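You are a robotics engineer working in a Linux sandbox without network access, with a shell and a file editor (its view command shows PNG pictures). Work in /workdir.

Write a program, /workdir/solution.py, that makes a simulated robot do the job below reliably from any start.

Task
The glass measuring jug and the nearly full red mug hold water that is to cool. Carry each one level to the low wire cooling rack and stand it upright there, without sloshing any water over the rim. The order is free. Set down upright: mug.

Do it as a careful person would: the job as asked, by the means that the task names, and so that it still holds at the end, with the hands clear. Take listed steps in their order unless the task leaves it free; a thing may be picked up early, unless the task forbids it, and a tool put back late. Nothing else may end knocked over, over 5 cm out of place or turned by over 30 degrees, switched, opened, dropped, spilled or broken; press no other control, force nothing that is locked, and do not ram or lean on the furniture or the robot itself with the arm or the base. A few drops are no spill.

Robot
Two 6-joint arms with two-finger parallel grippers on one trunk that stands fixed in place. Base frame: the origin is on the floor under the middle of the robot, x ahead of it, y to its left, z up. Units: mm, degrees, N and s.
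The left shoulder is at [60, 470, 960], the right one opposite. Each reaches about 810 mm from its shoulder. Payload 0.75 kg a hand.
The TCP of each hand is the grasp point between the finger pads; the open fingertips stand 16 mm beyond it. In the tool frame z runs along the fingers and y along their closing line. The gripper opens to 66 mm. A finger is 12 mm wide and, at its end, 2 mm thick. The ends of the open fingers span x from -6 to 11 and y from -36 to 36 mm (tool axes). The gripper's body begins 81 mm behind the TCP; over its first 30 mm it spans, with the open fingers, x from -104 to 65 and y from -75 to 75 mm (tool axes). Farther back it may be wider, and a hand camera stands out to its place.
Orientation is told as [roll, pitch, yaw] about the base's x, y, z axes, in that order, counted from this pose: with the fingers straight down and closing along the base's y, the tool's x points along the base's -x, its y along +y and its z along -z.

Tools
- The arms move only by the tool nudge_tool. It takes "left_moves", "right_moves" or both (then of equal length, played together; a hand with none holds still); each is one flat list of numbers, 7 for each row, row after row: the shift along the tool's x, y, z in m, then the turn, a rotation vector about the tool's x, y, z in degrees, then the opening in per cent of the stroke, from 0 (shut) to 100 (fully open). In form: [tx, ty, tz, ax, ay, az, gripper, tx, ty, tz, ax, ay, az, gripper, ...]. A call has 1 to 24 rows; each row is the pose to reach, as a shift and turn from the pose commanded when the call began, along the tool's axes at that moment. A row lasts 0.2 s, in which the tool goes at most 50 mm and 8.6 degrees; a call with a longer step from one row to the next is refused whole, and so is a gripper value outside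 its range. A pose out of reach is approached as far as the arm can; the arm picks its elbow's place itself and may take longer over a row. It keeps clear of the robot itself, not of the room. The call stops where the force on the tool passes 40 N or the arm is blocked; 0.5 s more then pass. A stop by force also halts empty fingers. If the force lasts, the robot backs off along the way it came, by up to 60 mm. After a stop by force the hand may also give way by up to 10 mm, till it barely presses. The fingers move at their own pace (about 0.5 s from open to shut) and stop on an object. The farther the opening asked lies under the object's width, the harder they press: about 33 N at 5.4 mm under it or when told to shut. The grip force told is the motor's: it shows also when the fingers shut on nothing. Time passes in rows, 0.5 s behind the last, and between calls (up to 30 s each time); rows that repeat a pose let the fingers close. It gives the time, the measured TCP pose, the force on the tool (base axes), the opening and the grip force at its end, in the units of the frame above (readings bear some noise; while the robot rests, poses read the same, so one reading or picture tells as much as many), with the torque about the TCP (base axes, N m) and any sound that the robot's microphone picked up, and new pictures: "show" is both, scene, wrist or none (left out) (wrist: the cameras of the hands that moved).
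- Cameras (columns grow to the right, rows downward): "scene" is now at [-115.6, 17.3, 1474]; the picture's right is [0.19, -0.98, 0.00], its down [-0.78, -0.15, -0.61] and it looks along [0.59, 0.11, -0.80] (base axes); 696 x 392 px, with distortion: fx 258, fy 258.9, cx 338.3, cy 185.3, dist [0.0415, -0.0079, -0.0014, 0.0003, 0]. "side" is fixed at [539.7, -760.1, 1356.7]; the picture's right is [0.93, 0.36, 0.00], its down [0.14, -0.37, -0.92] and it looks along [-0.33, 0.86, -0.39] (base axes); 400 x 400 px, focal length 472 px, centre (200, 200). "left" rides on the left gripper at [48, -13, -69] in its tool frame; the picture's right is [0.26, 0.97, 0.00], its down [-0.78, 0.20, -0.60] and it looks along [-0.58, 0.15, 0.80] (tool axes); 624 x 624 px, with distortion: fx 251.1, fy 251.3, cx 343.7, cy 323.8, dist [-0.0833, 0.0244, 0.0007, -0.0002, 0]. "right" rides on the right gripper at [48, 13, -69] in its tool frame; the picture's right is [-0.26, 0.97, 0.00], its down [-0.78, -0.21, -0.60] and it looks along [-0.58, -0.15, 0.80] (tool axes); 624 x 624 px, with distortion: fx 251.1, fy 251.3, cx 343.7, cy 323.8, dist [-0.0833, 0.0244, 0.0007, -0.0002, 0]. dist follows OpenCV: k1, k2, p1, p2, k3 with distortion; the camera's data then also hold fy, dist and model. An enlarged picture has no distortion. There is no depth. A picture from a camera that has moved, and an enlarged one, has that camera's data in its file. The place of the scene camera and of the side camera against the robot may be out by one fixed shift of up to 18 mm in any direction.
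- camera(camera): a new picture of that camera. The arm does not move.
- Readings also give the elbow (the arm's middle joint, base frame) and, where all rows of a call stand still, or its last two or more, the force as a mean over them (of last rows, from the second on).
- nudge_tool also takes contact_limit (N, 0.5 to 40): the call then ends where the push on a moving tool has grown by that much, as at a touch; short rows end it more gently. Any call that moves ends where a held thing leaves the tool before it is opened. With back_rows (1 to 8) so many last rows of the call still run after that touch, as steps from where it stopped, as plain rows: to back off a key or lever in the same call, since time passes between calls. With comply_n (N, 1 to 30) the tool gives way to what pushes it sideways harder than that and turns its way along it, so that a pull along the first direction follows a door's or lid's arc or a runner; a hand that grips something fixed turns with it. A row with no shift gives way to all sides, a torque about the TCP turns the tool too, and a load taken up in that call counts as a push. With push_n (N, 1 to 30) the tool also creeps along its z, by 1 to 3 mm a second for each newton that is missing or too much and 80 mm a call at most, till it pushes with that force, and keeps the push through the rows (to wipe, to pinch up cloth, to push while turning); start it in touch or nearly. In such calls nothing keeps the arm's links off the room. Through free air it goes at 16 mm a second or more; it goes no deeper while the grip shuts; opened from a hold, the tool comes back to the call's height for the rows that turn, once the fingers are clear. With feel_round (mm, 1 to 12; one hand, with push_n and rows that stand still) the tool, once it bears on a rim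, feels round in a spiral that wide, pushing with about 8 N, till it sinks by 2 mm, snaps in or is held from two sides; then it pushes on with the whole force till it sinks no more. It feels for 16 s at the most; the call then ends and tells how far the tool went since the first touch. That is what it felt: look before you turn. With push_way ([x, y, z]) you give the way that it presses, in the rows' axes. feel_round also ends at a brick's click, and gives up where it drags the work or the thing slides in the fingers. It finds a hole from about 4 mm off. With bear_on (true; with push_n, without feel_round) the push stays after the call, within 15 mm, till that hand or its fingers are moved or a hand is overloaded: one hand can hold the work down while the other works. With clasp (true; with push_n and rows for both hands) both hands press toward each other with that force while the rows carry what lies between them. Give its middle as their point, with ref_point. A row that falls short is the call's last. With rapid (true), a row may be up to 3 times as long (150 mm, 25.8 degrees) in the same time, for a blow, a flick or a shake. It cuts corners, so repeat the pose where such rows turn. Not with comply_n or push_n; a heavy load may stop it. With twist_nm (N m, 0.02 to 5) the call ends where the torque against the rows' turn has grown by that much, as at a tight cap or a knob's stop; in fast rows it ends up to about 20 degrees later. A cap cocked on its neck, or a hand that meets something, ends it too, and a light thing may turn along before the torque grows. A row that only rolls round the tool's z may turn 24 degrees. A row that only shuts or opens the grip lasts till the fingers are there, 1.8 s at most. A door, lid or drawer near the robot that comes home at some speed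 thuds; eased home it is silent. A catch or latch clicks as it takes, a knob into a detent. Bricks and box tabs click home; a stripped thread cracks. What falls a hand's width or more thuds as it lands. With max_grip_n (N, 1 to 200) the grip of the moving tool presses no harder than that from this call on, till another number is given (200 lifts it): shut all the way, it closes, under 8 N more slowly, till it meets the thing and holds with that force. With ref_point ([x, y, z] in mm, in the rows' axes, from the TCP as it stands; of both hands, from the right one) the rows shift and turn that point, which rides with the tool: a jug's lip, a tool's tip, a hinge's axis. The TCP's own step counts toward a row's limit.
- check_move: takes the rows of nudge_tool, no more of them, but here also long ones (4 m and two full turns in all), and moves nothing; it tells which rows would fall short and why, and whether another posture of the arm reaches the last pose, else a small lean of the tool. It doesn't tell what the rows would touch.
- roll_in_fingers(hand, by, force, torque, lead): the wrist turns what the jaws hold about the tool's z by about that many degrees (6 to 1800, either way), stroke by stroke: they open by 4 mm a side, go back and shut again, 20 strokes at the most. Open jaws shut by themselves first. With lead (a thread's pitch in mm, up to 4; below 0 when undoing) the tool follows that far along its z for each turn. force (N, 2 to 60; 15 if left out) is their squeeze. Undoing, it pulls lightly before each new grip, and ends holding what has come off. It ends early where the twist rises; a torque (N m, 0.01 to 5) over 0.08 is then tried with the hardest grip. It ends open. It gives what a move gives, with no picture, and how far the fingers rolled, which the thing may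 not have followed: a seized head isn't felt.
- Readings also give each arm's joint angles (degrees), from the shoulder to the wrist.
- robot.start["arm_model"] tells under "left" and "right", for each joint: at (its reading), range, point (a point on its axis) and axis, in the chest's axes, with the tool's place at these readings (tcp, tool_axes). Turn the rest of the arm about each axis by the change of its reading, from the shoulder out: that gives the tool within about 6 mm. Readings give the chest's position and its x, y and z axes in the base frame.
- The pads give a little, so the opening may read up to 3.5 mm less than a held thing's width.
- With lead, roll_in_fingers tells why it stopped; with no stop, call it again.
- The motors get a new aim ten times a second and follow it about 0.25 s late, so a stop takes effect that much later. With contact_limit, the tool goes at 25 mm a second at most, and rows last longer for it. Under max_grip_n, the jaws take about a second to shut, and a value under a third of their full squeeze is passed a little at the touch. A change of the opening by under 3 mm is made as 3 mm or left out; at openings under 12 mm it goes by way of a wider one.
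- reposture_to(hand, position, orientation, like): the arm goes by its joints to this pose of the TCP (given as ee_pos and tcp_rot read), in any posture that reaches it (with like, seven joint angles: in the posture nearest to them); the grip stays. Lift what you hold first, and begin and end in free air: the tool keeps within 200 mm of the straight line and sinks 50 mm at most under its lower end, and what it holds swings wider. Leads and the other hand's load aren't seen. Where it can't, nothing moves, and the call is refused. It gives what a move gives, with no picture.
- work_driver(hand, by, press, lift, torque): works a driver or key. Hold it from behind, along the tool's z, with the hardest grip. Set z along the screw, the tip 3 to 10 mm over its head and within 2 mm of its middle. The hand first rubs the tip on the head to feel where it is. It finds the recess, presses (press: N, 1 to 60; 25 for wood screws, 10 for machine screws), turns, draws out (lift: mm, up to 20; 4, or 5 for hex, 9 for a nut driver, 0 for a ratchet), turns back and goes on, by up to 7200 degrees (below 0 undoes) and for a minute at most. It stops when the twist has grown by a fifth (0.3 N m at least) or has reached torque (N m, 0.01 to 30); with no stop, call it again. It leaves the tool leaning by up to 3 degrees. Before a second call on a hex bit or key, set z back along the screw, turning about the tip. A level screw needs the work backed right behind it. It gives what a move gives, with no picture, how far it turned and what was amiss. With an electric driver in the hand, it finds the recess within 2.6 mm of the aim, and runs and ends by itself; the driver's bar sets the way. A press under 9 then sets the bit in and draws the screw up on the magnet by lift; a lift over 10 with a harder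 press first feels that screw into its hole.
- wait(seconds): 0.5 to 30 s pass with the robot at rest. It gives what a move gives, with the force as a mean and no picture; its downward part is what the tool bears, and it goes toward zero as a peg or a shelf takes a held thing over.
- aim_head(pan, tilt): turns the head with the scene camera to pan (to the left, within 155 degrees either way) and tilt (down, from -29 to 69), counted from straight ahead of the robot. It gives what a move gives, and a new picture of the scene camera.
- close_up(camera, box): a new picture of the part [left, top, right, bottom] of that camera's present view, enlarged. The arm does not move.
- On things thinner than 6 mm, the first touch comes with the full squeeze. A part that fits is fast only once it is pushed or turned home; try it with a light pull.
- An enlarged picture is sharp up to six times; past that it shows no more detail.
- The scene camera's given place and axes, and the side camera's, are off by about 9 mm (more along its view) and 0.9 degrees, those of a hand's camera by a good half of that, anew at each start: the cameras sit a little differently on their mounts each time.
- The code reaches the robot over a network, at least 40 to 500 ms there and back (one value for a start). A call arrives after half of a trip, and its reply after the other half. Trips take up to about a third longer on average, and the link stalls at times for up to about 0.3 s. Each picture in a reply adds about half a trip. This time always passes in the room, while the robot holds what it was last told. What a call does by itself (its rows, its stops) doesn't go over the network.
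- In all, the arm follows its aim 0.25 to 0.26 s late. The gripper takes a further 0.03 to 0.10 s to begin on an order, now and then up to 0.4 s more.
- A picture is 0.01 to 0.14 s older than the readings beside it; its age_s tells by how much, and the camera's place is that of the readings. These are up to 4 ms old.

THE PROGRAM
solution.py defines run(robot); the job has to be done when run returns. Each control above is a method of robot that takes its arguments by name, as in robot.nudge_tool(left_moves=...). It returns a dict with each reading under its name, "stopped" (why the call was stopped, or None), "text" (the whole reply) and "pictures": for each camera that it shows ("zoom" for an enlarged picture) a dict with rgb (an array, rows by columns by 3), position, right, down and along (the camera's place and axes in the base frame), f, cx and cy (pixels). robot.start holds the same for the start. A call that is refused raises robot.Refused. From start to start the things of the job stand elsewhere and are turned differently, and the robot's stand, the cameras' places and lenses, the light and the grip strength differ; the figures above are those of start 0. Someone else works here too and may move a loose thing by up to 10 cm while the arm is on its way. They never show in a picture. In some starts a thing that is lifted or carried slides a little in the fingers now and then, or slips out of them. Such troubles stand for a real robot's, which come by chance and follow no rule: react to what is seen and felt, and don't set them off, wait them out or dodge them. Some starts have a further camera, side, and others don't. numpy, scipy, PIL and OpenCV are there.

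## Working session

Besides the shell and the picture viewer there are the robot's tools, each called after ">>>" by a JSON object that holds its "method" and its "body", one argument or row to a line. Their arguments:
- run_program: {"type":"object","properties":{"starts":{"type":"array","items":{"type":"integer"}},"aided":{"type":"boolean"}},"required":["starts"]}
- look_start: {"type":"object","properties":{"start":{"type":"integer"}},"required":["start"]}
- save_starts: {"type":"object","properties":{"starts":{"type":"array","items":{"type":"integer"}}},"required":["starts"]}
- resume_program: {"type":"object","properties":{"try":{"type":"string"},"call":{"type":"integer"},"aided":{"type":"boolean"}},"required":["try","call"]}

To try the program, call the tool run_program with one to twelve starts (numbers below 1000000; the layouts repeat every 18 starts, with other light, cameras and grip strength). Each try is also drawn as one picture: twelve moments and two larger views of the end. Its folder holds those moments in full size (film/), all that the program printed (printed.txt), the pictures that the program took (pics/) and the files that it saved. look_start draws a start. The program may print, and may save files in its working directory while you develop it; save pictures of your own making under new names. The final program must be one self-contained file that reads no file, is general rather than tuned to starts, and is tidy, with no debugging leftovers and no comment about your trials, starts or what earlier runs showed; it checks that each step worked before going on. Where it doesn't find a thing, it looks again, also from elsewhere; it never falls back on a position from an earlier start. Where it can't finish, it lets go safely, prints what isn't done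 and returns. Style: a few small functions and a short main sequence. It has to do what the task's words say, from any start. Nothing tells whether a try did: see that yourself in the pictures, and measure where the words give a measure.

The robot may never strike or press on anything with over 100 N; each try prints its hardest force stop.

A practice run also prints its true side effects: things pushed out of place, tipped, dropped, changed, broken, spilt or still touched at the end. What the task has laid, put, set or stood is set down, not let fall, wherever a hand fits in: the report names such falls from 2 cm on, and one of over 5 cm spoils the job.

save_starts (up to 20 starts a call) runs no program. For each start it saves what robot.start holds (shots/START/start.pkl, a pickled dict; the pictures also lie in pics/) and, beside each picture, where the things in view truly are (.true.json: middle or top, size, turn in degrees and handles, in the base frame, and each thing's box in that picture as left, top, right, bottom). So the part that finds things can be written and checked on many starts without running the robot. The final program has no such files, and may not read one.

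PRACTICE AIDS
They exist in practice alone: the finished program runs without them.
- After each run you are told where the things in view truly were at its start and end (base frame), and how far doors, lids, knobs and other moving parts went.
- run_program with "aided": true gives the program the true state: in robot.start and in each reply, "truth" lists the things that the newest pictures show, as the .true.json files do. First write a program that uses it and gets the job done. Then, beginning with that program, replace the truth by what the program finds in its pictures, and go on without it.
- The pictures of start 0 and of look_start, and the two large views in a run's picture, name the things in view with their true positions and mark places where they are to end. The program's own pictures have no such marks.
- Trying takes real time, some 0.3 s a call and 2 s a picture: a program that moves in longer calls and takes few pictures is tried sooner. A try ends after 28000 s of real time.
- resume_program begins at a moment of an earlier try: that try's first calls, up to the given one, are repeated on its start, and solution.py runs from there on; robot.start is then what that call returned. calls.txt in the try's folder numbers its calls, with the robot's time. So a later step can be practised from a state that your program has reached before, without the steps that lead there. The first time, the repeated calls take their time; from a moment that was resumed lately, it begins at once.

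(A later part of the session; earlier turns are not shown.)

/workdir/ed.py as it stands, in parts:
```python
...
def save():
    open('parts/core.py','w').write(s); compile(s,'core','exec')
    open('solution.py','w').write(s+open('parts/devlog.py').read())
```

View /workdir/runs/021_start116/film.png

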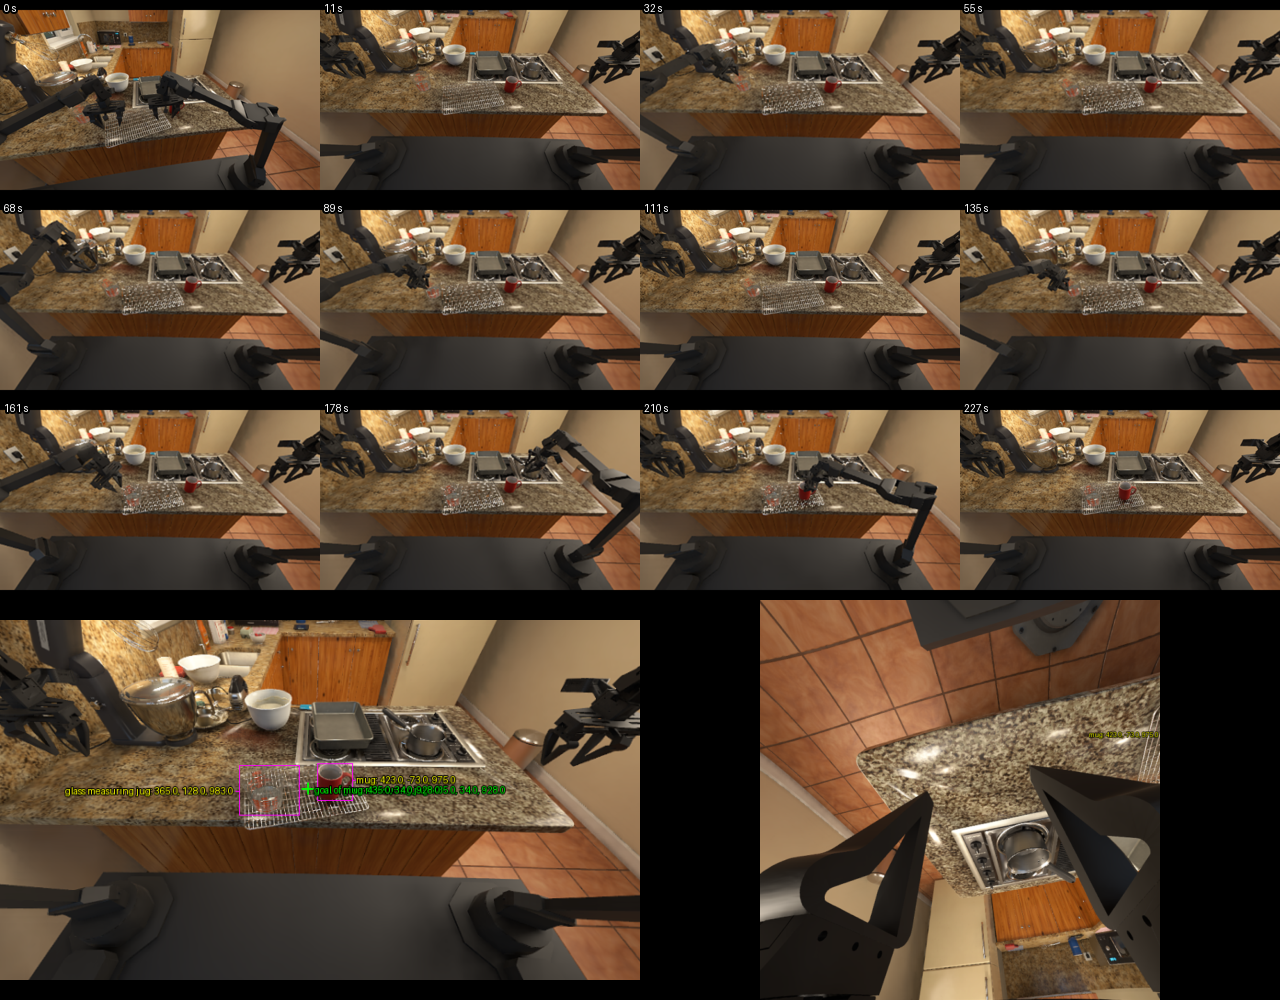

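```bash
cd /workdir && cmp solution.py parts/core.py && echo same && ls runs | tail -15 && cat runs/021_start116/printed.txt && cut -c1-220 runs/021_start116/calls.txt | sed -n 20,75p && ls runs/021_start116 runs/021_start116/pics
```

```text
same
020_start109
020_start110
020_start111
021_start112
021_start113
021_start114
021_start115
021_start116
021_start117
021_start19004
021_start250613
021_start4021
021_start511230
021_start7358
021_start888887
transfer: stopped in row 11 (left hand): the held thing left the tool; the commanded pose is now the measured one
transfer: stopped in row 5 (left hand): the force on the tool passed its limit at 40 N (the readings are from after the stop); the commanded pose is now the measured one
20 36.1 s nudge_tool
21 38.9 s nudge_tool
22 39.0 s camera
23 40.5 s nudge_tool
24 40.6 s close_up
25 41.2 s camera
26 42.8 s nudge_tool
27 42.9 s close_up
28 43.3 s camera
29 46.7 s nudge_tool
30 48.5 s nudge_tool
31 48.6 s camera
32 51.5 s nudge_tool
33 55.5 s nudge_tool
34 56.6 s aim_head
35 56.7 s close_up
36 56.9 s close_up
37 57.2 s close_up
38 59.2 s camera
39 59.4 s camera
40 64.0 s nudge_tool
41 64.1 s camera
42 68.3 s nudge_tool
43 68.4 s camera
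44 70.0 s nudge_tool
45 70.1 s camera
46 72.9 s camera
47 76.6 s nudge_tool
48 76.7 s camera
49 78.4 s nudge_tool
50 78.5 s camera
51 81.0 s nudge_tool
52 83.8 s nudge_tool
53 83.8 s camera
54 85.4 s nudge_tool
55 86.6 s nudge_tool
56 86.7 s close_up
57 87.2 s camera
58 89.0 s nudge_tool
59 90.2 s nudge_tool
60 91.4 s nudge_tool
61 92.5 s nudge_tool
62 93.8 s nudge_tool
63 94.7 s nudge_tool
64 96.7 s nudge_tool
65 98.9 s nudge_tool
66 99.0 s camera
67 102.9 s nudge_tool
68 107.3 s nudge_tool
69 108.4 s aim_head
70 108.6 s close_up
71 108.8 s close_up
72 109.0 s close_up
73 110.9 s camera
74 111.1 s camera
75 115.1 s nudge_tool
runs/021_start116:
calls.txt
film
film.png
pics
printed.txt
solution.py

runs/021_start116/pics:
000_left.json
000_left.png
000_right.json
000_right.png
000_scene.json
000_scene.png
000_side.json
000_side.png
005_scene.json
005_scene.png
006_zoom.json
006_zoom.png
007_zoom.json
007_zoom.png
008_zoom.json
008_zoom.png
009_scene.json
009_scene.png
010_left.json
010_left.png
012_left.json
012_left.png
015_left.json
015_left.png
017_left.json
017_left.png
018_left.json
018_left.png
021_left.json
021_left.png
023_left.json
023_left.png
027_left.json
027_left.png
029_zoom.json
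029_zoom.png
030_left.json
030_left.png
032_zoom.json
032_zoom.png
033_left.json
033_left.png
037_left.json
037_left.png
041_scene.json
041_scene.png
042_zoom.json
042_zoom.png
043_zoom.json
043_zoom.png
044_zoom.json
044_zoom.png
045_scene.json
045_scene.png
046_left.json
046_left.png
048_left.json
048_left.png
051_left.json
051_left.png
053_left.json
053_left.png
054_left.json
054_left.png
057_left.json
057_left.png
059_left.json
059_left.png
063_left.json
063_left.png
066_zoom.json
066_zoom.png
067_left.json
067_left.png
078_left.json
078_left.png
082_scene.json
082_scene.png
083_zoom.json
083_zoom.png
084_zoom.json
084_zoom.png
085_zoom.json
085_zoom.png
086_scene.json
086_scene.png
087_left.json
087_left.png
089_left.json
089_left.png
092_left.json
092_left.png
094_left.json
094_left.png
095_left.json
095_left.png
098_left.json
098_left.png
100_left.json
100_left.png
104_left.json
104_left.png
107_zoom.json
107_zoom.png
108_left.json
108_left.png
111_zoom.json
111_zoom.png
123_left.json
123_left.png
127_scene.json
127_scene.png
128_zoom.json
128_zoom.png
129_zoom.json
129_zoom.png
130_zoom.json
130_zoom.png
131_scene.json
131_scene.png
132_right.json
132_right.png
134_right.json
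134_right.png
137_right.json
137_right.png
139_right.json
139_right.png
140_right.json
140_right.png
142_right.json
142_right.png
144_right.json
144_right.png
148_right.json
148_right.png
150_zoom.json
150_zoom.png
151_right.json
151_right.png
153_zoom.json
153_zoom.png
154_right.json
154_right.png
157_zoom.json
157_zoom.png
171_right.json
171_right.png
176_scene.json
176_scene.png
177_zoom.json
177_zoom.png
178_zoom.json
178_zoom.png
179_zoom.json
179_zoom.png
```

```bash
cd /workdir && sed -n 1,330p solution.py
```

```text
"""Carry the glass measuring jug and the red mug level to the cooling rack and stand them on it.

Each vessel is pinched by its wall, from above and clear of the water. Units are mm and degrees.
A pose is [x, y, z, yaw, roll, lean]; a vessel's "foot" is the middle of its underside.
"""
from typing import NamedTuple

import cv2
import numpy as np
from scipy.spatial.transform import Rotation

COUNTER = 910.0
AREA_X, AREA_Y = (200, 840), (-750, 840)    # the part of the counter that is searched
RACK_HEIGHT = 18.0
RACK_HALF = np.array([200.0, 130.0])
RACK_CORNERS = np.c_[RACK_HALF * [[-1, -1], [1, -1], [1, 1], [-1, 1], [-1, -1]], [RACK_HEIGHT] * 5]
RACK_SAFE = np.array([105.0, 45.0])         # half size of the part well inside the rack's feet
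WIRE_PITCH = 12.5
CLEARANCE = 12.0                            # under a carried vessel
MAX_TRIES = 10
LINK = 303.0                                # the length of upper arm and of forearm
WRIST_TO_TCP, TCP_TO_TIP = 200.0, 16.0
FRICTION = np.array([0.8, 0.36])            # by which shoulder and elbow trail their command
EASY_STRETCH, FULL_STRETCH = 550.0, 585.0   # shoulder to wrist, with the elbow well bent and nearly straight
# Weights of log red, green and blue. Granite and grey are alike in ORANGE, the jug's print and grey in YELLOW.
BRIGHT, RED, ORANGE, YELLOW = (0.2, 0.3, 0.5), (1, -0.75, -0.25), (1, -1.7, 0.7), (-0.5, 1.85, -1.35)
UP = np.array([0.0, 0.0, 1.0])
FINGERS_DOWN = np.diag([-1.0, 1.0, -1.0])
# A fingertip's outline as the hand camera sees it, in tool axes, y counted from its pad.
FINGER_OUTLINE = np.array([[-12.3, 2.6, -20], [-1, 0, 16], [8.8, 0, 16], [8.8, 1.8, 16], [14.6, 11.3, -10]])


class Trouble(Exception):
    """A step did not work out."""


# ---------------------------------------------------------------- geometry

def turn(yaw):
    return Rotation.from_euler("z", yaw, degrees=True).as_matrix()


def way(yaw):
    angle = np.radians(yaw)
    return np.stack([np.cos(angle), np.sin(angle), 0 * angle], -1)


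def bearing(vector):
    return np.degrees(np.arctan2(vector[1], vector[0]))


def wrap(angle):
    return (angle + 180) % 360 - 180


def axes(pose):
    return Rotation.from_euler("ZXY", pose[3:], degrees=True).as_matrix() @ FINGERS_DOWN


def with_axes(pose, tool):
    """That pose with these tool axes, its angles changed as little as can be."""
    angles = Rotation.from_matrix(tool @ FINGERS_DOWN).as_euler("ZXY", degrees=True)
    return pose + np.r_[0, 0, 0, wrap(angles - pose[3:])]


def raised(pose, by):
    return pose + [0, 0, by, 0, 0, 0]


def eased(share):
    return (1 - np.cos(np.pi * np.minimum(share, 1))) / 2


def polyline(corners, counts):
    return np.concatenate([np.linspace(a, b, n, endpoint=False) for a, b, n in zip(corners, corners[1:], counts)])


def arc(radius, height, first=0, last=360):
    return way(np.arange(first, last, 3.0)) * radius + UP * height


# ---------------------------------------------------------------- the things

class Vessel(NamedTuple):
    name: str
    height: float
    foot_radius: float
    circle: np.ndarray      # pale inside, redder outside: the mug's rim, the jug's water line
    marks: np.ndarray       # painted points that tell the turn, with the handle on the x axis
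    wall_radius: float      # where the fingers pinch
    wall_slant: float       # the wall's taper plus what the pads give under the load
    depth: float            # of the fingertips under the rim


JUG_SCALES = np.concatenate([arc(46.6 + 0.138 * h, h, first, last) for first, last, heights in (
    (253, 327, (23, 37, 50, 62, 74)), (282, 297, (87,)), (103, 167, (25, 42, 57, 71)), (116, 142, (88,)))
    for h in heights])
MUG_GLAZE = np.concatenate([arc(37, h) for h in range(5, 95, 3)] + [
    arc(43 + r * np.cos(a), 53 + r * np.sin(a), -3, 4) for r in (28, 33) for a in np.arange(-1.5, 1.5, 0.1)])
JUG = Vessel("jug", 111, 47, arc(47.8, 35.3), JUG_SCALES, 57.5, 11, 38)
MUG = Vessel("mug", 95, 39, arc(37.5, 94.0), MUG_GLAZE, 37.0, 3, 17)
VESSELS = (JUG, MUG)


class Spot(NamedTuple):
    """Where a thing stands and how it is turned."""
    foot: np.ndarray
    yaw: float


def outside_rack(rack, point):
    """The distance of a point from the rack's edge, negative over the rack."""
    beyond = np.abs((point - rack.foot) @ turn(rack.yaw))[:2] - RACK_HALF
    return np.linalg.norm(np.maximum(beyond, 0)) + min(beyond.max(), 0)


def stands_on(rack, vessel, spot):
    return bool(rack and spot) and outside_rack(rack, spot.foot) < -vessel.foot_radius


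# ---------------------------------------------------------------- pictures

def sample(image, pixels):
    flat = np.float32(pixels).reshape(-1, pixels.shape[-2], 2)
    return cv2.remap(image, flat, None, cv2.INTER_LINEAR).reshape(pixels.shape[:-1] + image.shape[2:])


def blur(image, sigma):
    return cv2.GaussianBlur(np.float32(image), (0, 0), sigma)


class View:
    """A picture with the camera that took it."""

    def __init__(self, pic):
        self.rgb = pic["rgb"]
        self.place = np.array(pic["position"], float)
        self.axes = np.column_stack([pic["right"], pic["down"], pic["along"]])
        self.lens = np.array([[pic["f"], 0, pic["cx"]], [0, pic.get("fy", pic["f"]), pic["cy"]], [0, 0, 1.0]])
        self.dist = np.array(pic.get("dist", np.zeros(5)), float)

    def project(self, points):
        seen = (points - self.place) @ self.axes
        x, y = np.moveaxis(seen[..., :2] / np.maximum(seen[..., 2:], 1), -1, 0)
        k1, k2, p1, p2, k3 = self.dist
        r2 = np.minimum(x * x + y * y, 3)
        gain = 1 + r2 * (k1 + r2 * (k2 + r2 * k3)) + 2 * (p1 * y + p2 * x)
        return np.stack([x * gain + p2 * r2, y * gain + p1 * r2], -1) @ self.lens[:2, :2] + self.lens[:2, 2]

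    def on_level(self, pixels, z):
        flat = cv2.undistortPoints(np.float64(pixels).reshape(-1, 1, 2), self.lens, self.dist)[:, 0]
        rays = np.c_[flat, np.ones(len(flat))] @ self.axes.T
        return self.place + rays * (z - self.place[2]) / rays[:, 2:]

    def tint(self, weights):
        return np.log(np.float32(self.rgb) + 8) @ np.float32(weights)


# ---------------------------------------------------------------- finding things from afar

def survey(robot, whole, span=AREA_Y, pieces=3):
    """The head's close-ups of the counter, joined and flattened into one view of 1 mm a pixel."""
    x, y = np.mgrid[AREA_X[1]:AREA_X[0]:-1.0, span[1]:span[0]:-1.0]
    top, strips = COUNTER + RACK_HEIGHT, []
    for ground in np.array_split(np.dstack([x, y, np.full_like(x, top)]), pieces, axis=1):
        pixels = np.clip(whole.project(ground[::10, ::10]).reshape(-1, 2), 0, whole.rgb.shape[1::-1])
        close = whole
        if np.ptp(pixels, axis=0).min() > 30:
            box = [int(edge) for edge in (*pixels.min(0), *pixels.max(0))]
            close = View(robot.close_up(camera="scene", box=box)["pictures"]["zoom"])
        strips.append(sample(close.rgb, close.project(ground)))
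    return View({"rgb": np.hstack(strips), "position": whole.place, "right": [0, -1, 0], "down": [-1, 0, 0],
                 "along": -UP, "f": whole.place[2] - top, "cx": span[1] - whole.place[1],
                 "cy": AREA_X[1] - whole.place[0]})


def wire_strength(flat):
    """How strongly each pixel shows the rack's evenly spaced wires, and the yaw across them."""
    fine = np.clip(flat.tint(BRIGHT) - blur(flat.tint(BRIGHT), 5), -0.4, 0.4)
    power = np.abs(np.fft.rfft2(fine, (2048, 2048)))
    waves = np.concatenate([way(np.arange(0, 180, 0.25))[:, :2] / (scale * WIRE_PITCH)
                            for scale in np.arange(0.93, 1.07, 0.004)])
    wave = waves[np.prod([power[tuple(np.int32(np.rint(2048 * k * waves.T)))] for k in (1, 2)], 0).argmax()]
    phase = 2 * np.pi * np.tensordot(wave, np.indices(fine.shape), 1)
    wires = sum(k * np.hypot(blur(fine * np.cos(k * phase), 12), blur(fine * np.sin(k * phase), 12)) for k in (1, 2))
    return wires / np.median(wires[wires > 0.001]), bearing(wave)


def find_rack(flat, before):
    """The rectangle that the wires fill. The spot seen before is kept unless another fits clearly better."""
    wires, yaw = wire_strength(flat)
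    corners = RACK_CORNERS @ turn(yaw).T
    shape = cv2.fillConvexPoly(np.zeros((481, 481)), np.int32(240.5 - corners[:, 1::-1]), 1)
    filled = cv2.filter2D(np.clip(wires - 1.3, 0, 1), -1, shape / shape.sum(), borderType=cv2.BORDER_CONSTANT)
    _, share, _, middle = cv2.minMaxLoc(filled)
    enough = sample(filled, flat.project(before.foot + [UP * RACK_HEIGHT]))[0] + 0.07 if before else 0.8
    if share < max(enough, 0.6):
        return before
    near = flat.on_level(middle, COUNTER + RACK_HEIGHT)[0] - UP * RACK_HEIGHT
    foot, _ = fit_outline(flat, -wires / 4, polyline(corners, (20, 13, 20, 13))[None], near, (30, 30, 0))
    return Spot(np.r_[foot[:2], COUNTER], yaw)


def paint_mask(view, vessel):
    """Where the picture has the mug's red glaze or the jug's thin orange strokes."""
    orange = blur(view.tint(ORANGE), 1.2)
    glaze = np.clip(5 * (orange - 0.45), 0, 1)
    if vessel is MUG:
        return blur(glaze, 2)
    near_mug = cv2.dilate(cv2.erode(glaze, np.ones((25, 25))), np.ones((181, 181)))
    strokes = cv2.morphologyEx(orange, cv2.MORPH_TOPHAT, np.ones((35, 35)))
    lit = blur(view.rgb[..., 0], 1.2) > 0.6 * np.percentile(view.rgb[..., 0], 85)
    return blur(np.clip(7 * (strokes - 0.1), 0, 1) * lit * (1 - near_mug), 2)


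def match_vessel(flat, paint, vessel, pixel, floor):
    """The spot near a pixel where the vessel's paint and its pale inside match best, and their likeness."""
    foot = flat.on_level(pixel, floor + 50)[0] - UP * 50
    corner = np.subtract(pixel, 130)

    def likeness(image, expected):
        window = cv2.getRectSubPix(image, (421, 421), pixel)
        return cv2.matchTemplate(window, blur(expected, 2), cv2.TM_CCOEFF_NORMED)

    inside = cv2.fillConvexPoly(np.zeros((261, 261)), np.int32(flat.project(foot + vessel.circle) - corner), 1)
    water = likeness(-blur(flat.tint(YELLOW), 3), inside) if vessel is JUG else 0
    matches = []
    for yaw in range(0, 360, 8):
        painted = np.zeros_like(inside)
        column, row = np.int32(flat.project(foot + vessel.marks @ turn(yaw).T) - corner).clip(0, 260).T
        painted[row, column] = 1
        painted = cv2.dilate(painted, np.ones((5, 5))) * (1 - inside if vessel is MUG else 1)
        _, score, _, shift = cv2.minMaxLoc(likeness(paint, painted) + water / 2)
        matches.append((score, yaw, shift))
    score, yaw, shift = max(matches)
    return Spot(flat.on_level(np.add(pixel, shift) - 80, floor + 50)[0] - UP * 50, yaw), score


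def find_vessel(flat, vessel, rack):
    """Match the upright vessel wherever much of its paint is seen; None if it is not there."""
    paint = paint_mask(flat, vessel)
    amount = blur(paint, 25)
    for _ in range(5):
        _, most, _, pixel = cv2.minMaxLoc(amount)
        cv2.circle(amount, pixel, 60, 0, -1)
        on_rack = bool(rack) and outside_rack(rack, flat.on_level(pixel, COUNTER + 60)[0]) < 0
        spot, likeness = match_vessel(flat, paint, vessel, pixel, COUNTER + on_rack * RACK_HEIGHT)
        if most > 0.02 and likeness > (0.6 if vessel is JUG else 0.88):
            return spot
    return None


# ---------------------------------------------------------------- measuring with the hand camera

def best_on_grid(score, middle, half, step):
    ticks = [np.arange(-h, h + 1e-6, step) for h, _ in np.broadcast(half, middle)]
    grid = middle + np.stack(np.meshgrid(*ticks), -1).reshape(-1, len(middle))
    scores = np.concatenate([score(grid[i:i + 1000]) for i in range(0, len(grid), 1000)])
    return grid[scores.argmax()], scores.max()


def fit_outline(view, image, outlines, shift, reach):
    """Shift outlines in space till the image rises across them; gives the shift and the contrast (0 to 1)."""
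    for half, step, width in ((reach, 2, 2.5), (3, 0.6, 1.5), (0.8, 0.2, 1)):
        smooth = blur(image, 0.7 * width)

        def contrast(shifts):
            line = view.project(outlines + shifts[:, None, None])
            across = np.gradient(line, axis=-2)[..., ::-1] * [-1, 1]
            across *= width / (np.linalg.norm(across, axis=-1, keepdims=True) + 1e-9)
            return np.tanh(sample(smooth, line + across) - sample(smooth, line - across)).mean((1, 2))

        shift, score = best_on_grid(contrast, shift, half, step)
    return shift, score


def find_foot(view, vessel, near, reach, least_contrast=0.5):
    """The vessel's foot from its circle in a view from above, or None if it is not within reach of that place."""
    gain = 25 if vessel is JUG else 6
    foot, contrast = fit_outline(view, gain * view.tint(RED), vessel.circle[None], near, reach)
    return foot if contrast > least_contrast else None


def find_yaw(view, vessel, foot):
    """The vessel's turn in a view from above: that at which the most of its marks fall on paint."""
    paint = paint_mask(view, vessel)
    return max(range(0, 360, 4), key=lambda yaw: sample(paint, view.project(foot + vessel.marks @ turn(yaw).T)).sum())


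def find_up(first, second):
    """The true vertical in the second view, from how the counter's grain shifts between two views."""
    sift = cv2.SIFT_create(contrastThreshold=0.02)
    (marks_a, looks_a), (marks_b, looks_b) = (sift.detectAndCompute(v.rgb, None) for v in (first, second))
    pairs = [m for m, rival in cv2.BFMatcher().knnMatch(looks_a, looks_b, k=2) if m.distance < 0.8 * rival.distance]
    a = first.on_level([marks_a[m.queryIdx].pt for m in pairs], COUNTER)
    b = second.on_level([marks_b[m.trainIdx].pt for m in pairs], COUNTER)
    grain = (np.linalg.norm(a - b, axis=1) < 25) & (np.linalg.norm((b - second.place)[:, :2], axis=1) < 300)
    if grain.sum() < 60:
        raise Trouble("the hand camera sees too little of the counter")
    a, b = a[grain] - first.place, b[grain] - second.place
    plane, _ = cv2.findHomography(b[:, :2] / b[:, 2:], a[:, :2] / a[:, 2:], cv2.RANSAC, 0.002)
    return max((n.ravel() for n in cv2.decomposeHomographyMat(plane, np.eye(3))[3]), key=lambda n: n[2])


# ---------------------------------------------------------------- the arms

class Arm:
    """One arm with its hand camera. Moves are counted from the readings, which takes out the joints' sag."""

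    def __init__(self, robot, side):
        self.robot, self.side, self.reply = robot, side, robot.start
        self.shoulder = np.add(robot.start["chest position"], robot.start["arm_model"][side]["point"][1])
        self.skew = np.eye(3)       # the hand's true tilt against its reading; it goes round with the arm
        self.mount = np.zeros(3)    # the camera's true place against the one that is told, in tool axes
        self.aim, self.lead, self.opening = np.zeros(6), np.zeros(2), 100
        self.aim = self.reading()

    def read(self, what):
        return np.array(self.reply[f"{self.side}_{what}"])

    def reading(self):
        tool = Rotation.from_euler("xyz", self.read("tcp_rot"), degrees=True).as_matrix() @ FINGERS_DOWN
        return with_axes(np.r_[self.read("ee_pos"), self.aim[3:]], tool)

    def heading(self, point):
        return bearing(point[:3] - self.shoulder)

    def skew_at(self, pose):
        return turn(self.heading(pose)) @ self.skew @ turn(-self.heading(pose))
```

```bash
cd /workdir && sed -n 330,660p solution.py
```

```text
    def pose(self):
        reading = self.reading()
        return with_axes(reading, self.skew_at(reading) @ axes(reading))

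    def as_read(self, pose):
        return with_axes(pose, self.skew_at(pose).T @ axes(pose))

    def wrist(self, pose):
        return pose[:3] - WRIST_TO_TCP * axes(pose)[:, 2]

    def stretch(self, pose):
        return np.linalg.norm(self.wrist(self.as_read(pose)) - self.shoulder)

    def joints(self, aim):
        """How far the upper arm is raised, and the forearm against it."""
        reach = self.wrist(aim) - self.shoulder
        bend = np.arccos(min(1, np.linalg.norm(reach) / (2 * LINK)))
        return np.degrees([np.arcsin(reach[2] / np.linalg.norm(reach)) + bend, -2 * bend])

    def holds(self):
        return self.opening == 0 and self.read("finger_gap") > 1.5

    def advance(self, aim):
        """The pose to command for this next aim: shoulder and elbow go ahead by what friction holds back."""
        self.lead = np.clip(self.lead + 10 * (self.joints(aim) - self.joints(self.aim)), -FRICTION, FRICTION)
        self.aim = aim
        heading = self.heading(self.wrist(aim))
        upper_arm, at_shoulder, at_elbow = Rotation.from_rotvec(
            np.outer([self.joints(aim)[0], *self.lead], way(heading - 90)), degrees=True).as_matrix()
        elbow = upper_arm @ way(heading) * LINK
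        tcp = self.shoulder + at_shoulder @ (elbow + at_elbow @ (aim[:3] - self.shoulder - elbow))
        return tcp, at_shoulder @ at_elbow @ axes(aim)

    def play(self, aims, openings):
        for i in range(0, len(aims), 24):
            origin, frame = self.advance(self.aim)
            rows = [[*(tcp - origin) @ frame / 1000, *Rotation.from_matrix(frame.T @ tool).as_rotvec(degrees=True), gap]
                    for (tcp, tool), gap in zip(map(self.advance, aims[i:i + 24]), openings[i:i + 24])]
            self.reply = self.robot.nudge_tool(**{f"{self.side}_moves": np.ravel(rows).tolist()})
            self.opening = rows[-1][-1]
            if self.reply["stopped"] or "out of reach" in self.reply["text"]:
                self.aim, self.lead = self.reading(), np.zeros(2)
                raise Trouble(self.reply["stopped"] or f"the {self.side} hand fell short")

    def move(self, goal, speed=100):
        """Go to a pose, easing in and out. A load gains its height early; an empty hand spins about its length."""
        change = self.as_read(goal) - self.reading()
        seconds = max(np.linalg.norm(change[:3]), 4.2 * np.linalg.norm(change[3:])) / speed
        rows = np.arange(int(seconds / 0.2) + 3)
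        ease = eased(rows / rows[-1])
        aims = self.aim + np.outer(ease, change)
        if self.holds():
            aims[:, 2] = self.aim[2] + change[2] * np.maximum(ease, eased(rows / 4))
        else:
            spin = np.exp(1j * np.radians(aims[:, 3]))
            tilt = np.interp(ease, (0, 1), (aims[:, 4:] @ [1, 1j] * spin)[[0, -1]]) / spin
            aims[:, 4:] = np.c_[tilt.real, tilt.imag]
        self.play(aims[1:], [self.opening] * rows[-1])

    def settle(self, goal, within, speed=25):
        for _ in range(5):
            if np.abs(goal - self.pose()).max() > within:
                self.move(goal, speed)

    def fingers(self, *openings):
        self.play([self.aim] * len(openings), openings)

    def park(self):
        """Go up, then aside, out of the head's view of the counter."""
        if self.pose()[2] < COUNTER + 180:
            rising = self.pose()
            rising[:3] -= 30 * way(self.heading(rising))
            self.move(raised(rising, COUNTER + 200 - rising[2]))
        self.opening = 100
        self.settle(np.array([300, 1.15 * self.shoulder[1], COUNTER + 265, 0, 0, -5]), 25, 100)

    def look(self):
        view = View(self.robot.camera(camera=self.side)["pictures"][self.side])
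        pose, told = self.pose(), axes(self.reading())
        view.place = pose[:3] + axes(pose) @ (told.T @ (view.place - pose[:3]) + self.mount)
        view.axes = axes(pose) @ told.T @ view.axes
        return view

    def calibrate(self, views):
        """Find the camera's true place from the fingertips in these views, and the true tilt from the last two."""
        pose, tool = self.pose(), axes(self.pose())
        edge = polyline(FINGER_OUTLINE, (24, 8, 2, 24)) + [0, self.read("finger_gap") / 2, 0]
        tips = pose[:3] + np.array([edge * [1, -1, 1], edge[::-1]]) @ tool.T
        brightness = 3 * np.mean([view.tint(BRIGHT) for view in views], axis=0)
        shift, contrast = fit_outline(views[-1], brightness, tips, np.zeros(3), 22)
        tilt = Rotation.align_vectors([UP], [find_up(*views[-2:]) @ turn(self.heading(pose))])[0]
        if contrast < 0.4 or tilt.magnitude() > np.radians(15):
            raise Trouble(f"the {self.side} hand camera could not be calibrated")
        self.mount = self.mount - tool.T @ shift
        self.skew = tilt.as_matrix() @ self.skew


# ---------------------------------------------------------------- planning

class Grip(NamedTuple):
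    vessel: Vessel
    side: int       # 1 if the vessel lies toward the tool's +y, else -1
    lean: float

    def pose(self, foot, yaw):
        """The hand's pose when it pinches the wall of the vessel standing at that foot."""
        vessel, lean = self.vessel, np.radians(self.lean)
        ahead = 6 - (vessel.depth - TCP_TO_TIP) * np.sin(lean)
        height = vessel.height - vessel.depth + TCP_TO_TIP * np.cos(lean)
        tcp = foot + turn(yaw) @ [ahead, -self.side * vessel.wall_radius, height]
        return np.r_[tcp, yaw, self.side * vessel.wall_slant, self.lean]

    def yaws(self, arm, foot):
        """The hand's yaws that take the wall on the shoulder's side, with the camera over the vessel."""
        return arm.heading(foot) - self.side * np.arange(80, 151, 5)

    def easiest_yaw(self, arm, foot):
        return min(self.yaws(arm, foot), key=lambda yaw: arm.stretch(self.pose(foot, yaw)))


def choose_goal(arm, rack, other):
    """The safe place on the rack nearest to the shoulder that leaves room for the other vessel's handle."""
    def cost(foot):
        crowding = max(0, 200 - np.linalg.norm((foot - other.foot)[:2])) if other else 0
        return np.linalg.norm(foot - arm.shoulder) + 10 * crowding

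    steps = np.linspace(-1, 1, 11)
    places = (rack.foot + turn(rack.yaw) @ [*RACK_SAFE * (a, b), RACK_HEIGHT] for a in steps for b in steps)
    return min(places, key=cost)


def choose_grip(arm, vessel, spot, goal):
    """A grip and its yaw: away from handle and spout, and leaning no more than the reach demands."""
    options = []
    for grip in (Grip(vessel, side, lean) for side in (1, -1) for lean in range(8, 41, 4)):
        last_yaw = grip.easiest_yaw(arm, goal)
        last_stretch = arm.stretch(raised(grip.pose(goal, last_yaw), 30))
        for yaw in grip.yaws(arm, spot.foot):
            stretch = max(last_stretch, arm.stretch(raised(grip.pose(spot.foot, yaw), 40)))
            toward_handle = abs(wrap(2 * (yaw - spot.yaw))) / 2
            cost = 5 * max(0, stretch - EASY_STRETCH) + 2 * max(0, toward_handle - 20) + grip.lean
            options.append((cost + 0.05 * abs(yaw - last_yaw), yaw, grip))
    _, yaw, grip = min(options, key=lambda option: option[0])
    return grip, yaw


# ---------------------------------------------------------------- the steps

def sight(view, vessel, near, reach):
    foot = find_foot(view, vessel, near, reach)
    if foot is None:
        raise Trouble(f"the {vessel.name} is not where it was seen")
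    return foot


def look_down(arm, grip, foot, yaw, back, height):
    """The view with the hand camera about over the vessel, the hand rolled outward as the reach demands."""
    place = foot + turn(yaw) @ [back, -10 * grip.side, grip.vessel.height + height]
    poses = (np.r_[place, yaw, grip.side * roll, 22] for roll in range(4, 41, 4))
    arm.move(min(poses, key=lambda pose: max(arm.stretch(pose), EASY_STRETCH)))
    return arm.look()


def search(arm, vessel):
    """Look for the vessel from above, over that arm's half of the counter. The mug's rim could pass for the jug."""
    side = np.sign(arm.shoulder[1])
    for x, y in ((350, 480), (490, 480), (490, 320), (350, 320), (350, 160), (490, 160)):
        below = np.array([x, side * y, COUNTER + RACK_HEIGHT / 2])
        view = look_down(arm, Grip(JUG, -side, 0), below, arm.heading(below) + side * 110, 40, 135)
        foot = find_foot(view, vessel, below, (100, 100, 14), 0.67)
        if foot is not None and (vessel is MUG or find_foot(view, MUG, foot, 40, 0.67) is None):
            return Spot(foot, find_yaw(view, vessel, foot))
    return None


def find_things(robot, arms, rack, left_at):
    """The rack's spot and the vessels' spots by name. Each counts as where the hand left it unless seen elsewhere."""
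    spots = dict(left_at)
    for pan in (2, 22, -18):
        flat = survey(robot, View(robot.aim_head(pan=pan, tilt=46)["pictures"]["scene"]))
        rack = find_rack(flat, rack)
        for vessel in VESSELS:
            known, seen = spots[vessel.name], find_vessel(flat, vessel, rack)
            if not known or (seen and np.linalg.norm(seen.foot - known.foot) > 70):
                spots[vessel.name] = seen
        if rack and all(spots.values()):
            return rack, spots
    for arm in arms:
        for vessel in VESSELS:
            spots[vessel.name] = spots[vessel.name] or attempt(search, arm, vessel)
        attempt(Arm.park, arm)
    return rack, spots


def inspect(arm, vessel, spot, goal):
    """Look at the vessel from above, choose the grip and calibrate the hand in the posture for it."""
    parked = arm.look()
    grip, yaw = choose_grip(arm, vessel, spot, goal)
    view = look_down(arm, grip, spot.foot, yaw, 40, 135)
    foot = sight(view, vessel, spot.foot, (80, 80, 16))
    grip, yaw = choose_grip(arm, vessel, Spot(foot, find_yaw(view, vessel, foot)), goal)
    arm.calibrate([parked, look_down(arm, grip, foot, yaw, 70, 115), look_down(arm, grip, foot, yaw, 15, 60)])
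    return grip, sight(arm.look(), vessel, foot, (50, 50, 30)), yaw


def pinch(arm, grip, foot, yaw):
    """Come down astride the wall by sight and close gently; gives the vessel's foot."""
    for height in (grip.vessel.depth + 20, grip.vessel.depth - 6):
        arm.settle(raised(grip.pose(foot, yaw), height), 6, 50)
        foot = sight(arm.look(), grip.vessel, foot, 12)
    arm.settle(grip.pose(foot, yaw), 1.2)
    if np.abs(arm.pose() - grip.pose(foot, yaw)).max() > 5:
        raise Trouble(f"the fingers did not get astride the {grip.vessel.name}'s wall")
    arm.fingers(45, 40, 35, 30, 25, 20, 15, 10, 0, 0)
    if not 2 < arm.read("finger_gap") < 11:
        raise Trouble(f"the fingers did not close on the {grip.vessel.name}'s wall")
    held = find_foot(arm.look(), grip.vessel, foot, 8)
    return foot if held is None else held


def check_hold(arm, vessel, foot):
    """How far the held vessel has sunk in the fingers, if its foot would else be at that place."""
    if not arm.holds():
        raise Trouble(f"the {vessel.name} left the fingers")
    seen = find_foot(arm.look(), vessel, foot - 10 * UP, (12, 12, 16))
    sunk = 0 if seen is None else max(0, foot[2] - seen[2])
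    if sunk > 4 + vessel.depth / 5:
        raise Trouble(f"the {vessel.name} slid {sunk:.0f} mm in the fingers")
    return sunk


def track_rack(robot, head, rack):
    return find_rack(survey(robot, head, round(rack.foot[1]) + np.array([-400, 400]), 1), rack)


def carry_leg(arm, goal):
    """Move the load to that pose. If stopped, go back, so that it is not put down across the rack's edge."""
    start = arm.pose()
    try:
        arm.move(goal, 60)
    except Trouble:
        if arm.holds():
            arm.move(raised(start, goal[2] - start[2]), 60)
        raise


def carry(arm, head, grip, foot, yaw, rack, other):
    """Bring the vessel level and low to the rack's edge, then up and over it, watching it and the rack."""
    rack_top = foot[2] + (RACK_HEIGHT if outside_rack(rack, foot) > 0 else 0)
    seat = arm.pose() - grip.pose(foot, yaw)
    foot = foot + CLEARANCE * UP
    arm.settle(grip.pose(foot, yaw) + seat, 4)
    for _ in range(20):
        rack = track_rack(arm.robot, head, rack)
        goal = np.r_[choose_goal(arm, rack, other)[:2], rack_top + CLEARANCE]
        last_yaw, left = grip.easiest_yaw(arm, goal), np.linalg.norm(goal - foot)
        if left < 1:
            return
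        if arm.stretch(grip.pose(goal, last_yaw)) > FULL_STRETCH:
            raise Trouble(f"the rack is out of reach with this grip on the {grip.vessel.name}")
        sunk = check_hold(arm, grip.vessel, foot + (arm.pose() - grip.pose(foot, yaw) - seat)[:3])
        room = outside_rack(rack, foot) - grip.vessel.foot_radius - 35
        if room < 15:
            foot, yaw = goal, last_yaw
        else:
            share = min(room, 80) / left
            foot, yaw = foot + share * (goal - foot) * [1, 1, 0], yaw + share * (last_yaw - yaw)
        carry_leg(arm, raised(grip.pose(foot, yaw) + seat, sunk))
    raise Trouble(f"the {grip.vessel.name} did not get to the rack")


def set_down(arm):
    """Lower in small steps till the vessel bears on what is under it and the hand no longer follows, then ease off."""
    pose = arm.pose()
    heights = [pose[2]]
    while len(heights) < 4 or heights[-4] - heights[-1] > 2:
        arm.move(raised(pose, heights[-1] - 3 - pose[2]), 15)
        heights.append(arm.pose()[2])
    arm.move(raised(arm.pose(), 1))


def let_go(arm, vessel):
    """Stand the vessel down, open slowly and draw the fingers straight up; gives its spot if it is seen upright."""
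    if arm.holds():
        attempt(set_down, arm)
        arm.fingers(15, 20, 25, 30, 40, 50)
    clear = COUNTER + RACK_HEIGHT + vessel.height + 32
    if arm.pose()[2] < clear:
        arm.settle(raised(arm.pose(), clear - arm.pose()[2]), 6, 40)
    view = arm.look()
    foot = find_foot(view, vessel, np.r_[arm.pose()[:2], COUNTER + 10], (70, 70, 20))
    return None if foot is None else Spot(foot, find_yaw(view, vessel, foot))


def transfer(arm, vessel, spot, rack, other):
    head = View(arm.robot.camera(camera="scene")["pictures"]["scene"])
    grip, foot, yaw = inspect(arm, vessel, spot, choose_goal(arm, rack, other))
    carry(arm, head, grip, pinch(arm, grip, foot, yaw), yaw, rack, other)


def attempt(step, arm, *args):
    """What the step gives, or None after telling what went wrong in it."""
    try:
        return step(arm, *args)
    except (Trouble, arm.robot.Refused, cv2.error) as trouble:
        print(f"{step.__name__}: {trouble}")
        return None


def run(robot):
    arms, rack = [Arm(robot, "left"), Arm(robot, "right")], None
    left_at = {vessel.name: None for vessel in VESSELS}
    tries = dict.fromkeys(left_at, 0)
    while True:
        for arm in arms:
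            attempt(Arm.park, arm)
        rack, spots = find_things(robot, arms, rack, left_at)
        waiting = [vessel for vessel in VESSELS if not stands_on(rack, vessel, spots[vessel.name])]
        vessel = next((vessel for vessel in waiting if spots[vessel.name] and tries[vessel.name] < MAX_TRIES), None)
        if not (vessel and rack):
            break
        tries[vessel.name] += 1
        spot = spots.pop(vessel.name)
        arm = min(arms, key=lambda arm: np.linalg.norm(spot.foot - arm.shoulder))
        attempt(transfer, arm, vessel, spot, rack, *spots.values())
        left_at[vessel.name] = attempt(let_go, arm, vessel)
    for vessel in waiting:
        print(f"Not done: the {vessel.name} is not seen standing on the rack.")
```

```bash
cd /workdir && cat mont.py | head -30; cat parts/devlog.py; python3 - <<'E'
from PIL import Image
n=['063_left','066_zoom','067_left','078_left']
ims=[Image.open(f'runs/021_start116/pics/{k}.png').convert('RGB') for k in n]
ims=[i.resize((int(i.width*600/i.height),600)) for i in ims]
W=max(ims[0].width+ims[1].width, ims[2].width+ims[3].width)
m=Image.new('RGB',(W,1200))
m.paste(ims[0],(0,0));m.paste(ims[1],(ims[0].width,0));m.paste(ims[2],(0,600));m.paste(ims[3],(ims[2].width,600))
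m.save('/workdir/stop116.png');print(m.size)
E
ls runs/021_start116/film
```

```text
import sys, cv2, numpy as np
def mont(ims, cols, h=None):
    if h: ims=[cv2.resize(i,(int(i.shape[1]*h/i.shape[0]),h),interpolation=cv2.INTER_AREA) for i in ims]
    H=max(i.shape[0] for i in ims); W=max(i.shape[1] for i in ims)
    rows=(len(ims)+cols-1)//cols
    m=np.zeros((H*rows,W*cols,3),np.uint8)
    for k,i in enumerate(ims):
        if i.ndim==2: i=np.dstack([i]*3)
        m[k//cols*H:k//cols*H+i.shape[0],k%cols*W:k%cols*W+i.shape[1]]=i
    return m
if __name__=='__main__':
    out,cols,h=sys.argv[1],int(sys.argv[2]),int(sys.argv[3])
    cv2.imwrite(out,mont([cv2.imread(f) for f in sys.argv[4:]],cols,h))


import pickle, sys, traceback
np.set_printoptions(precision=1, suppress=True, linewidth=220)
LOG = []
OUT = open('notes.txt', 'w')
def note(*a):
    print(*a, file=OUT, flush=True)
class Spy:
    def __init__(s, robot):
        s._r, s.start, s.Refused = robot, robot.start, robot.Refused
        s.truth = {}; s.see(robot.start)
    def see(s, r):
        for t in r.get('truth', []):
            if 'centre' in t: s.truth[t['name'].split()[-1]] = t
    def __getattr__(s, name):
        def call(**kw):
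            r = getattr(s._r, name)(**kw)
            s.see(r)
            st = [f.name for f in traceback.extract_stack() if f.filename.endswith('solution.py') and f.name not in ('run', '_run', 'call', 'play')]
            LOG.append((name, st, kw, r))
            if name == 'nudge_tool':
                sd = 'left' if 'left_moves' in kw else 'right'
                t = s.truth.get('jug' if sd == 'left' else 'mug')
                note(f"#{len(LOG)} {r['time']:.0f}s", sd[0], '>'.join(st[-3:]), np.array(r[sd+'_ee_pos']), 'j', np.int32(r[sd+'_joint angles'])[[1,3,5,6]], f"|F| {np.linalg.norm(r[sd+'_contact_force']):.0f} Fz {r[sd+'_contact_force'][2]:.0f} gap", r[sd+'_finger_gap'], r['stopped'] or '', *((np.array(t['centre']), t['yaw'], 'tilt', t['tilt']) if t else ()))
            return r
        return call
def spy(name, fmt):
    f = globals()[name]
    def call(*a, **k):
        r = f(*a, **k)
        note('   ', name, *fmt(r, *a))
        return r
    call.__name__ = name
    globals()[name] = call
spy('fit_outline', lambda r, v, im, o, near, reach: (r[0], 'd', r[0] - near, f'c {r[1]:.2f}'))
spy('find_rack', lambda r, f, b: (r, 'kept' if r is b else 'NEW') if r is not b else ('kept',))
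spy('match_vessel', lambda r, f, p, v, *a: (v.name, r[0].foot, r[0].yaw, round(r[1], 2)))
spy('find_yaw', lambda r, *a: (r,))
spy('find_up', lambda r, *a: (np.degrees(r[:2]),))
spy('choose_grip', lambda r, arm, v, sp, goal: (r[0].side, 'lean', r[0].lean, 'yaw', round(r[1]), 'goal', goal, 'stretch', round(arm.stretch(r[0].pose(sp.foot, r[1]))), round(arm.stretch(r[0].pose(goal, r[0].easiest_yaw(arm, goal))))))
_run = run
def run(robot):
    try:
        _run(Spy(robot))
    finally:
        out = []
        for n, st, kw, r in LOG:
            r = dict(r); r['pictures'] = {c: {k: v for k, v in p.items() if k != 'rgb'} for c, p in r.get('pictures', {}).items()}
            out.append((n, st, kw, r))
        pickle.dump(out, open('log.pkl', 'wb'))

# ARMS
(1670, 1200)
00_0s.png
01_11s.png
02_32s.png
03_55s.png
04_68s.png
05_89s.png
06_111s.png
07_135s.png
08_161s.png
09_178s.png
10_210s.png
11_227s.png
```

View /workdir/stop116.png

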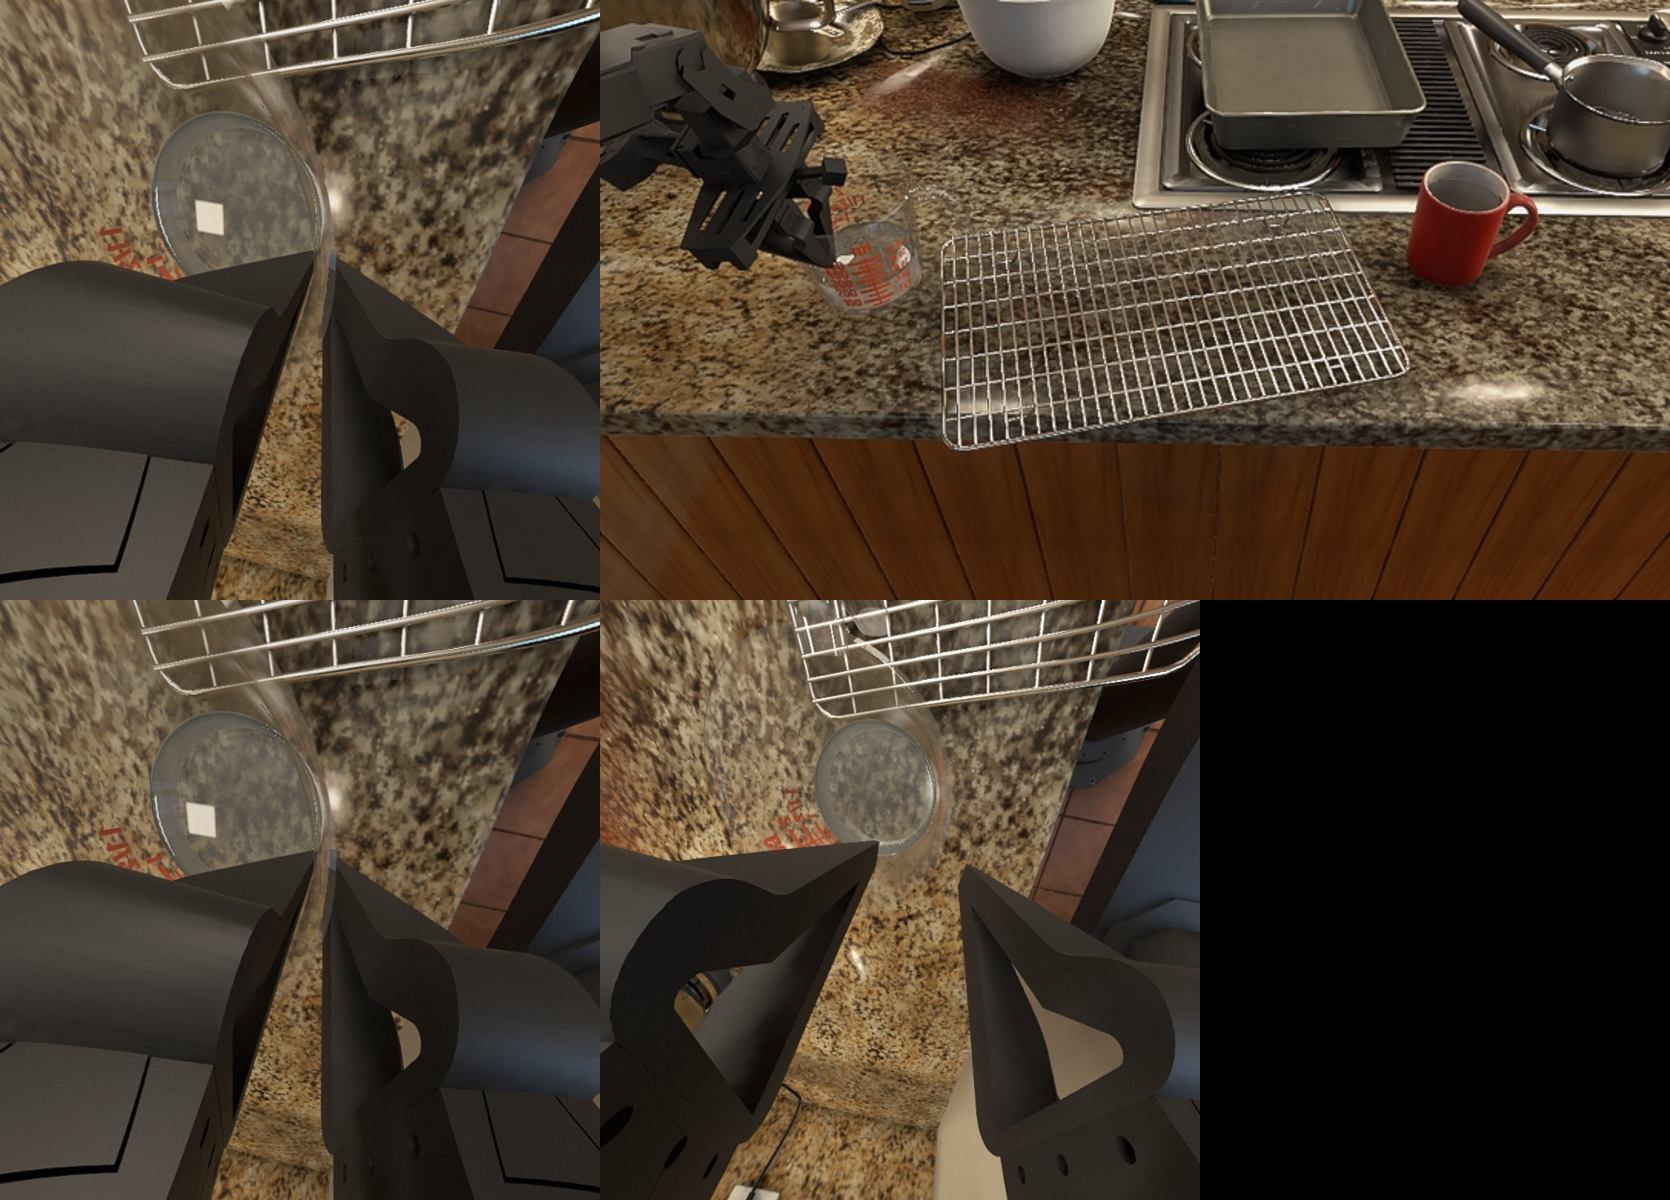

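```bash
cd /workdir && cp parts/core.py final_v1.py && cat > solution.py <<'E'
def run(robot):
    s = robot.start
    print(s["text"][:900])
    r = robot.camera(camera="scene")
    for t in r.get("truth", []):
        if any(k in t["name"] for k in ("jug", "rack", "mug")):
            print(t)
    r = robot.wait(seconds=1)
    print({k: r[k] for k in r if k.startswith("left")})
E
```

```text
(no output)
```

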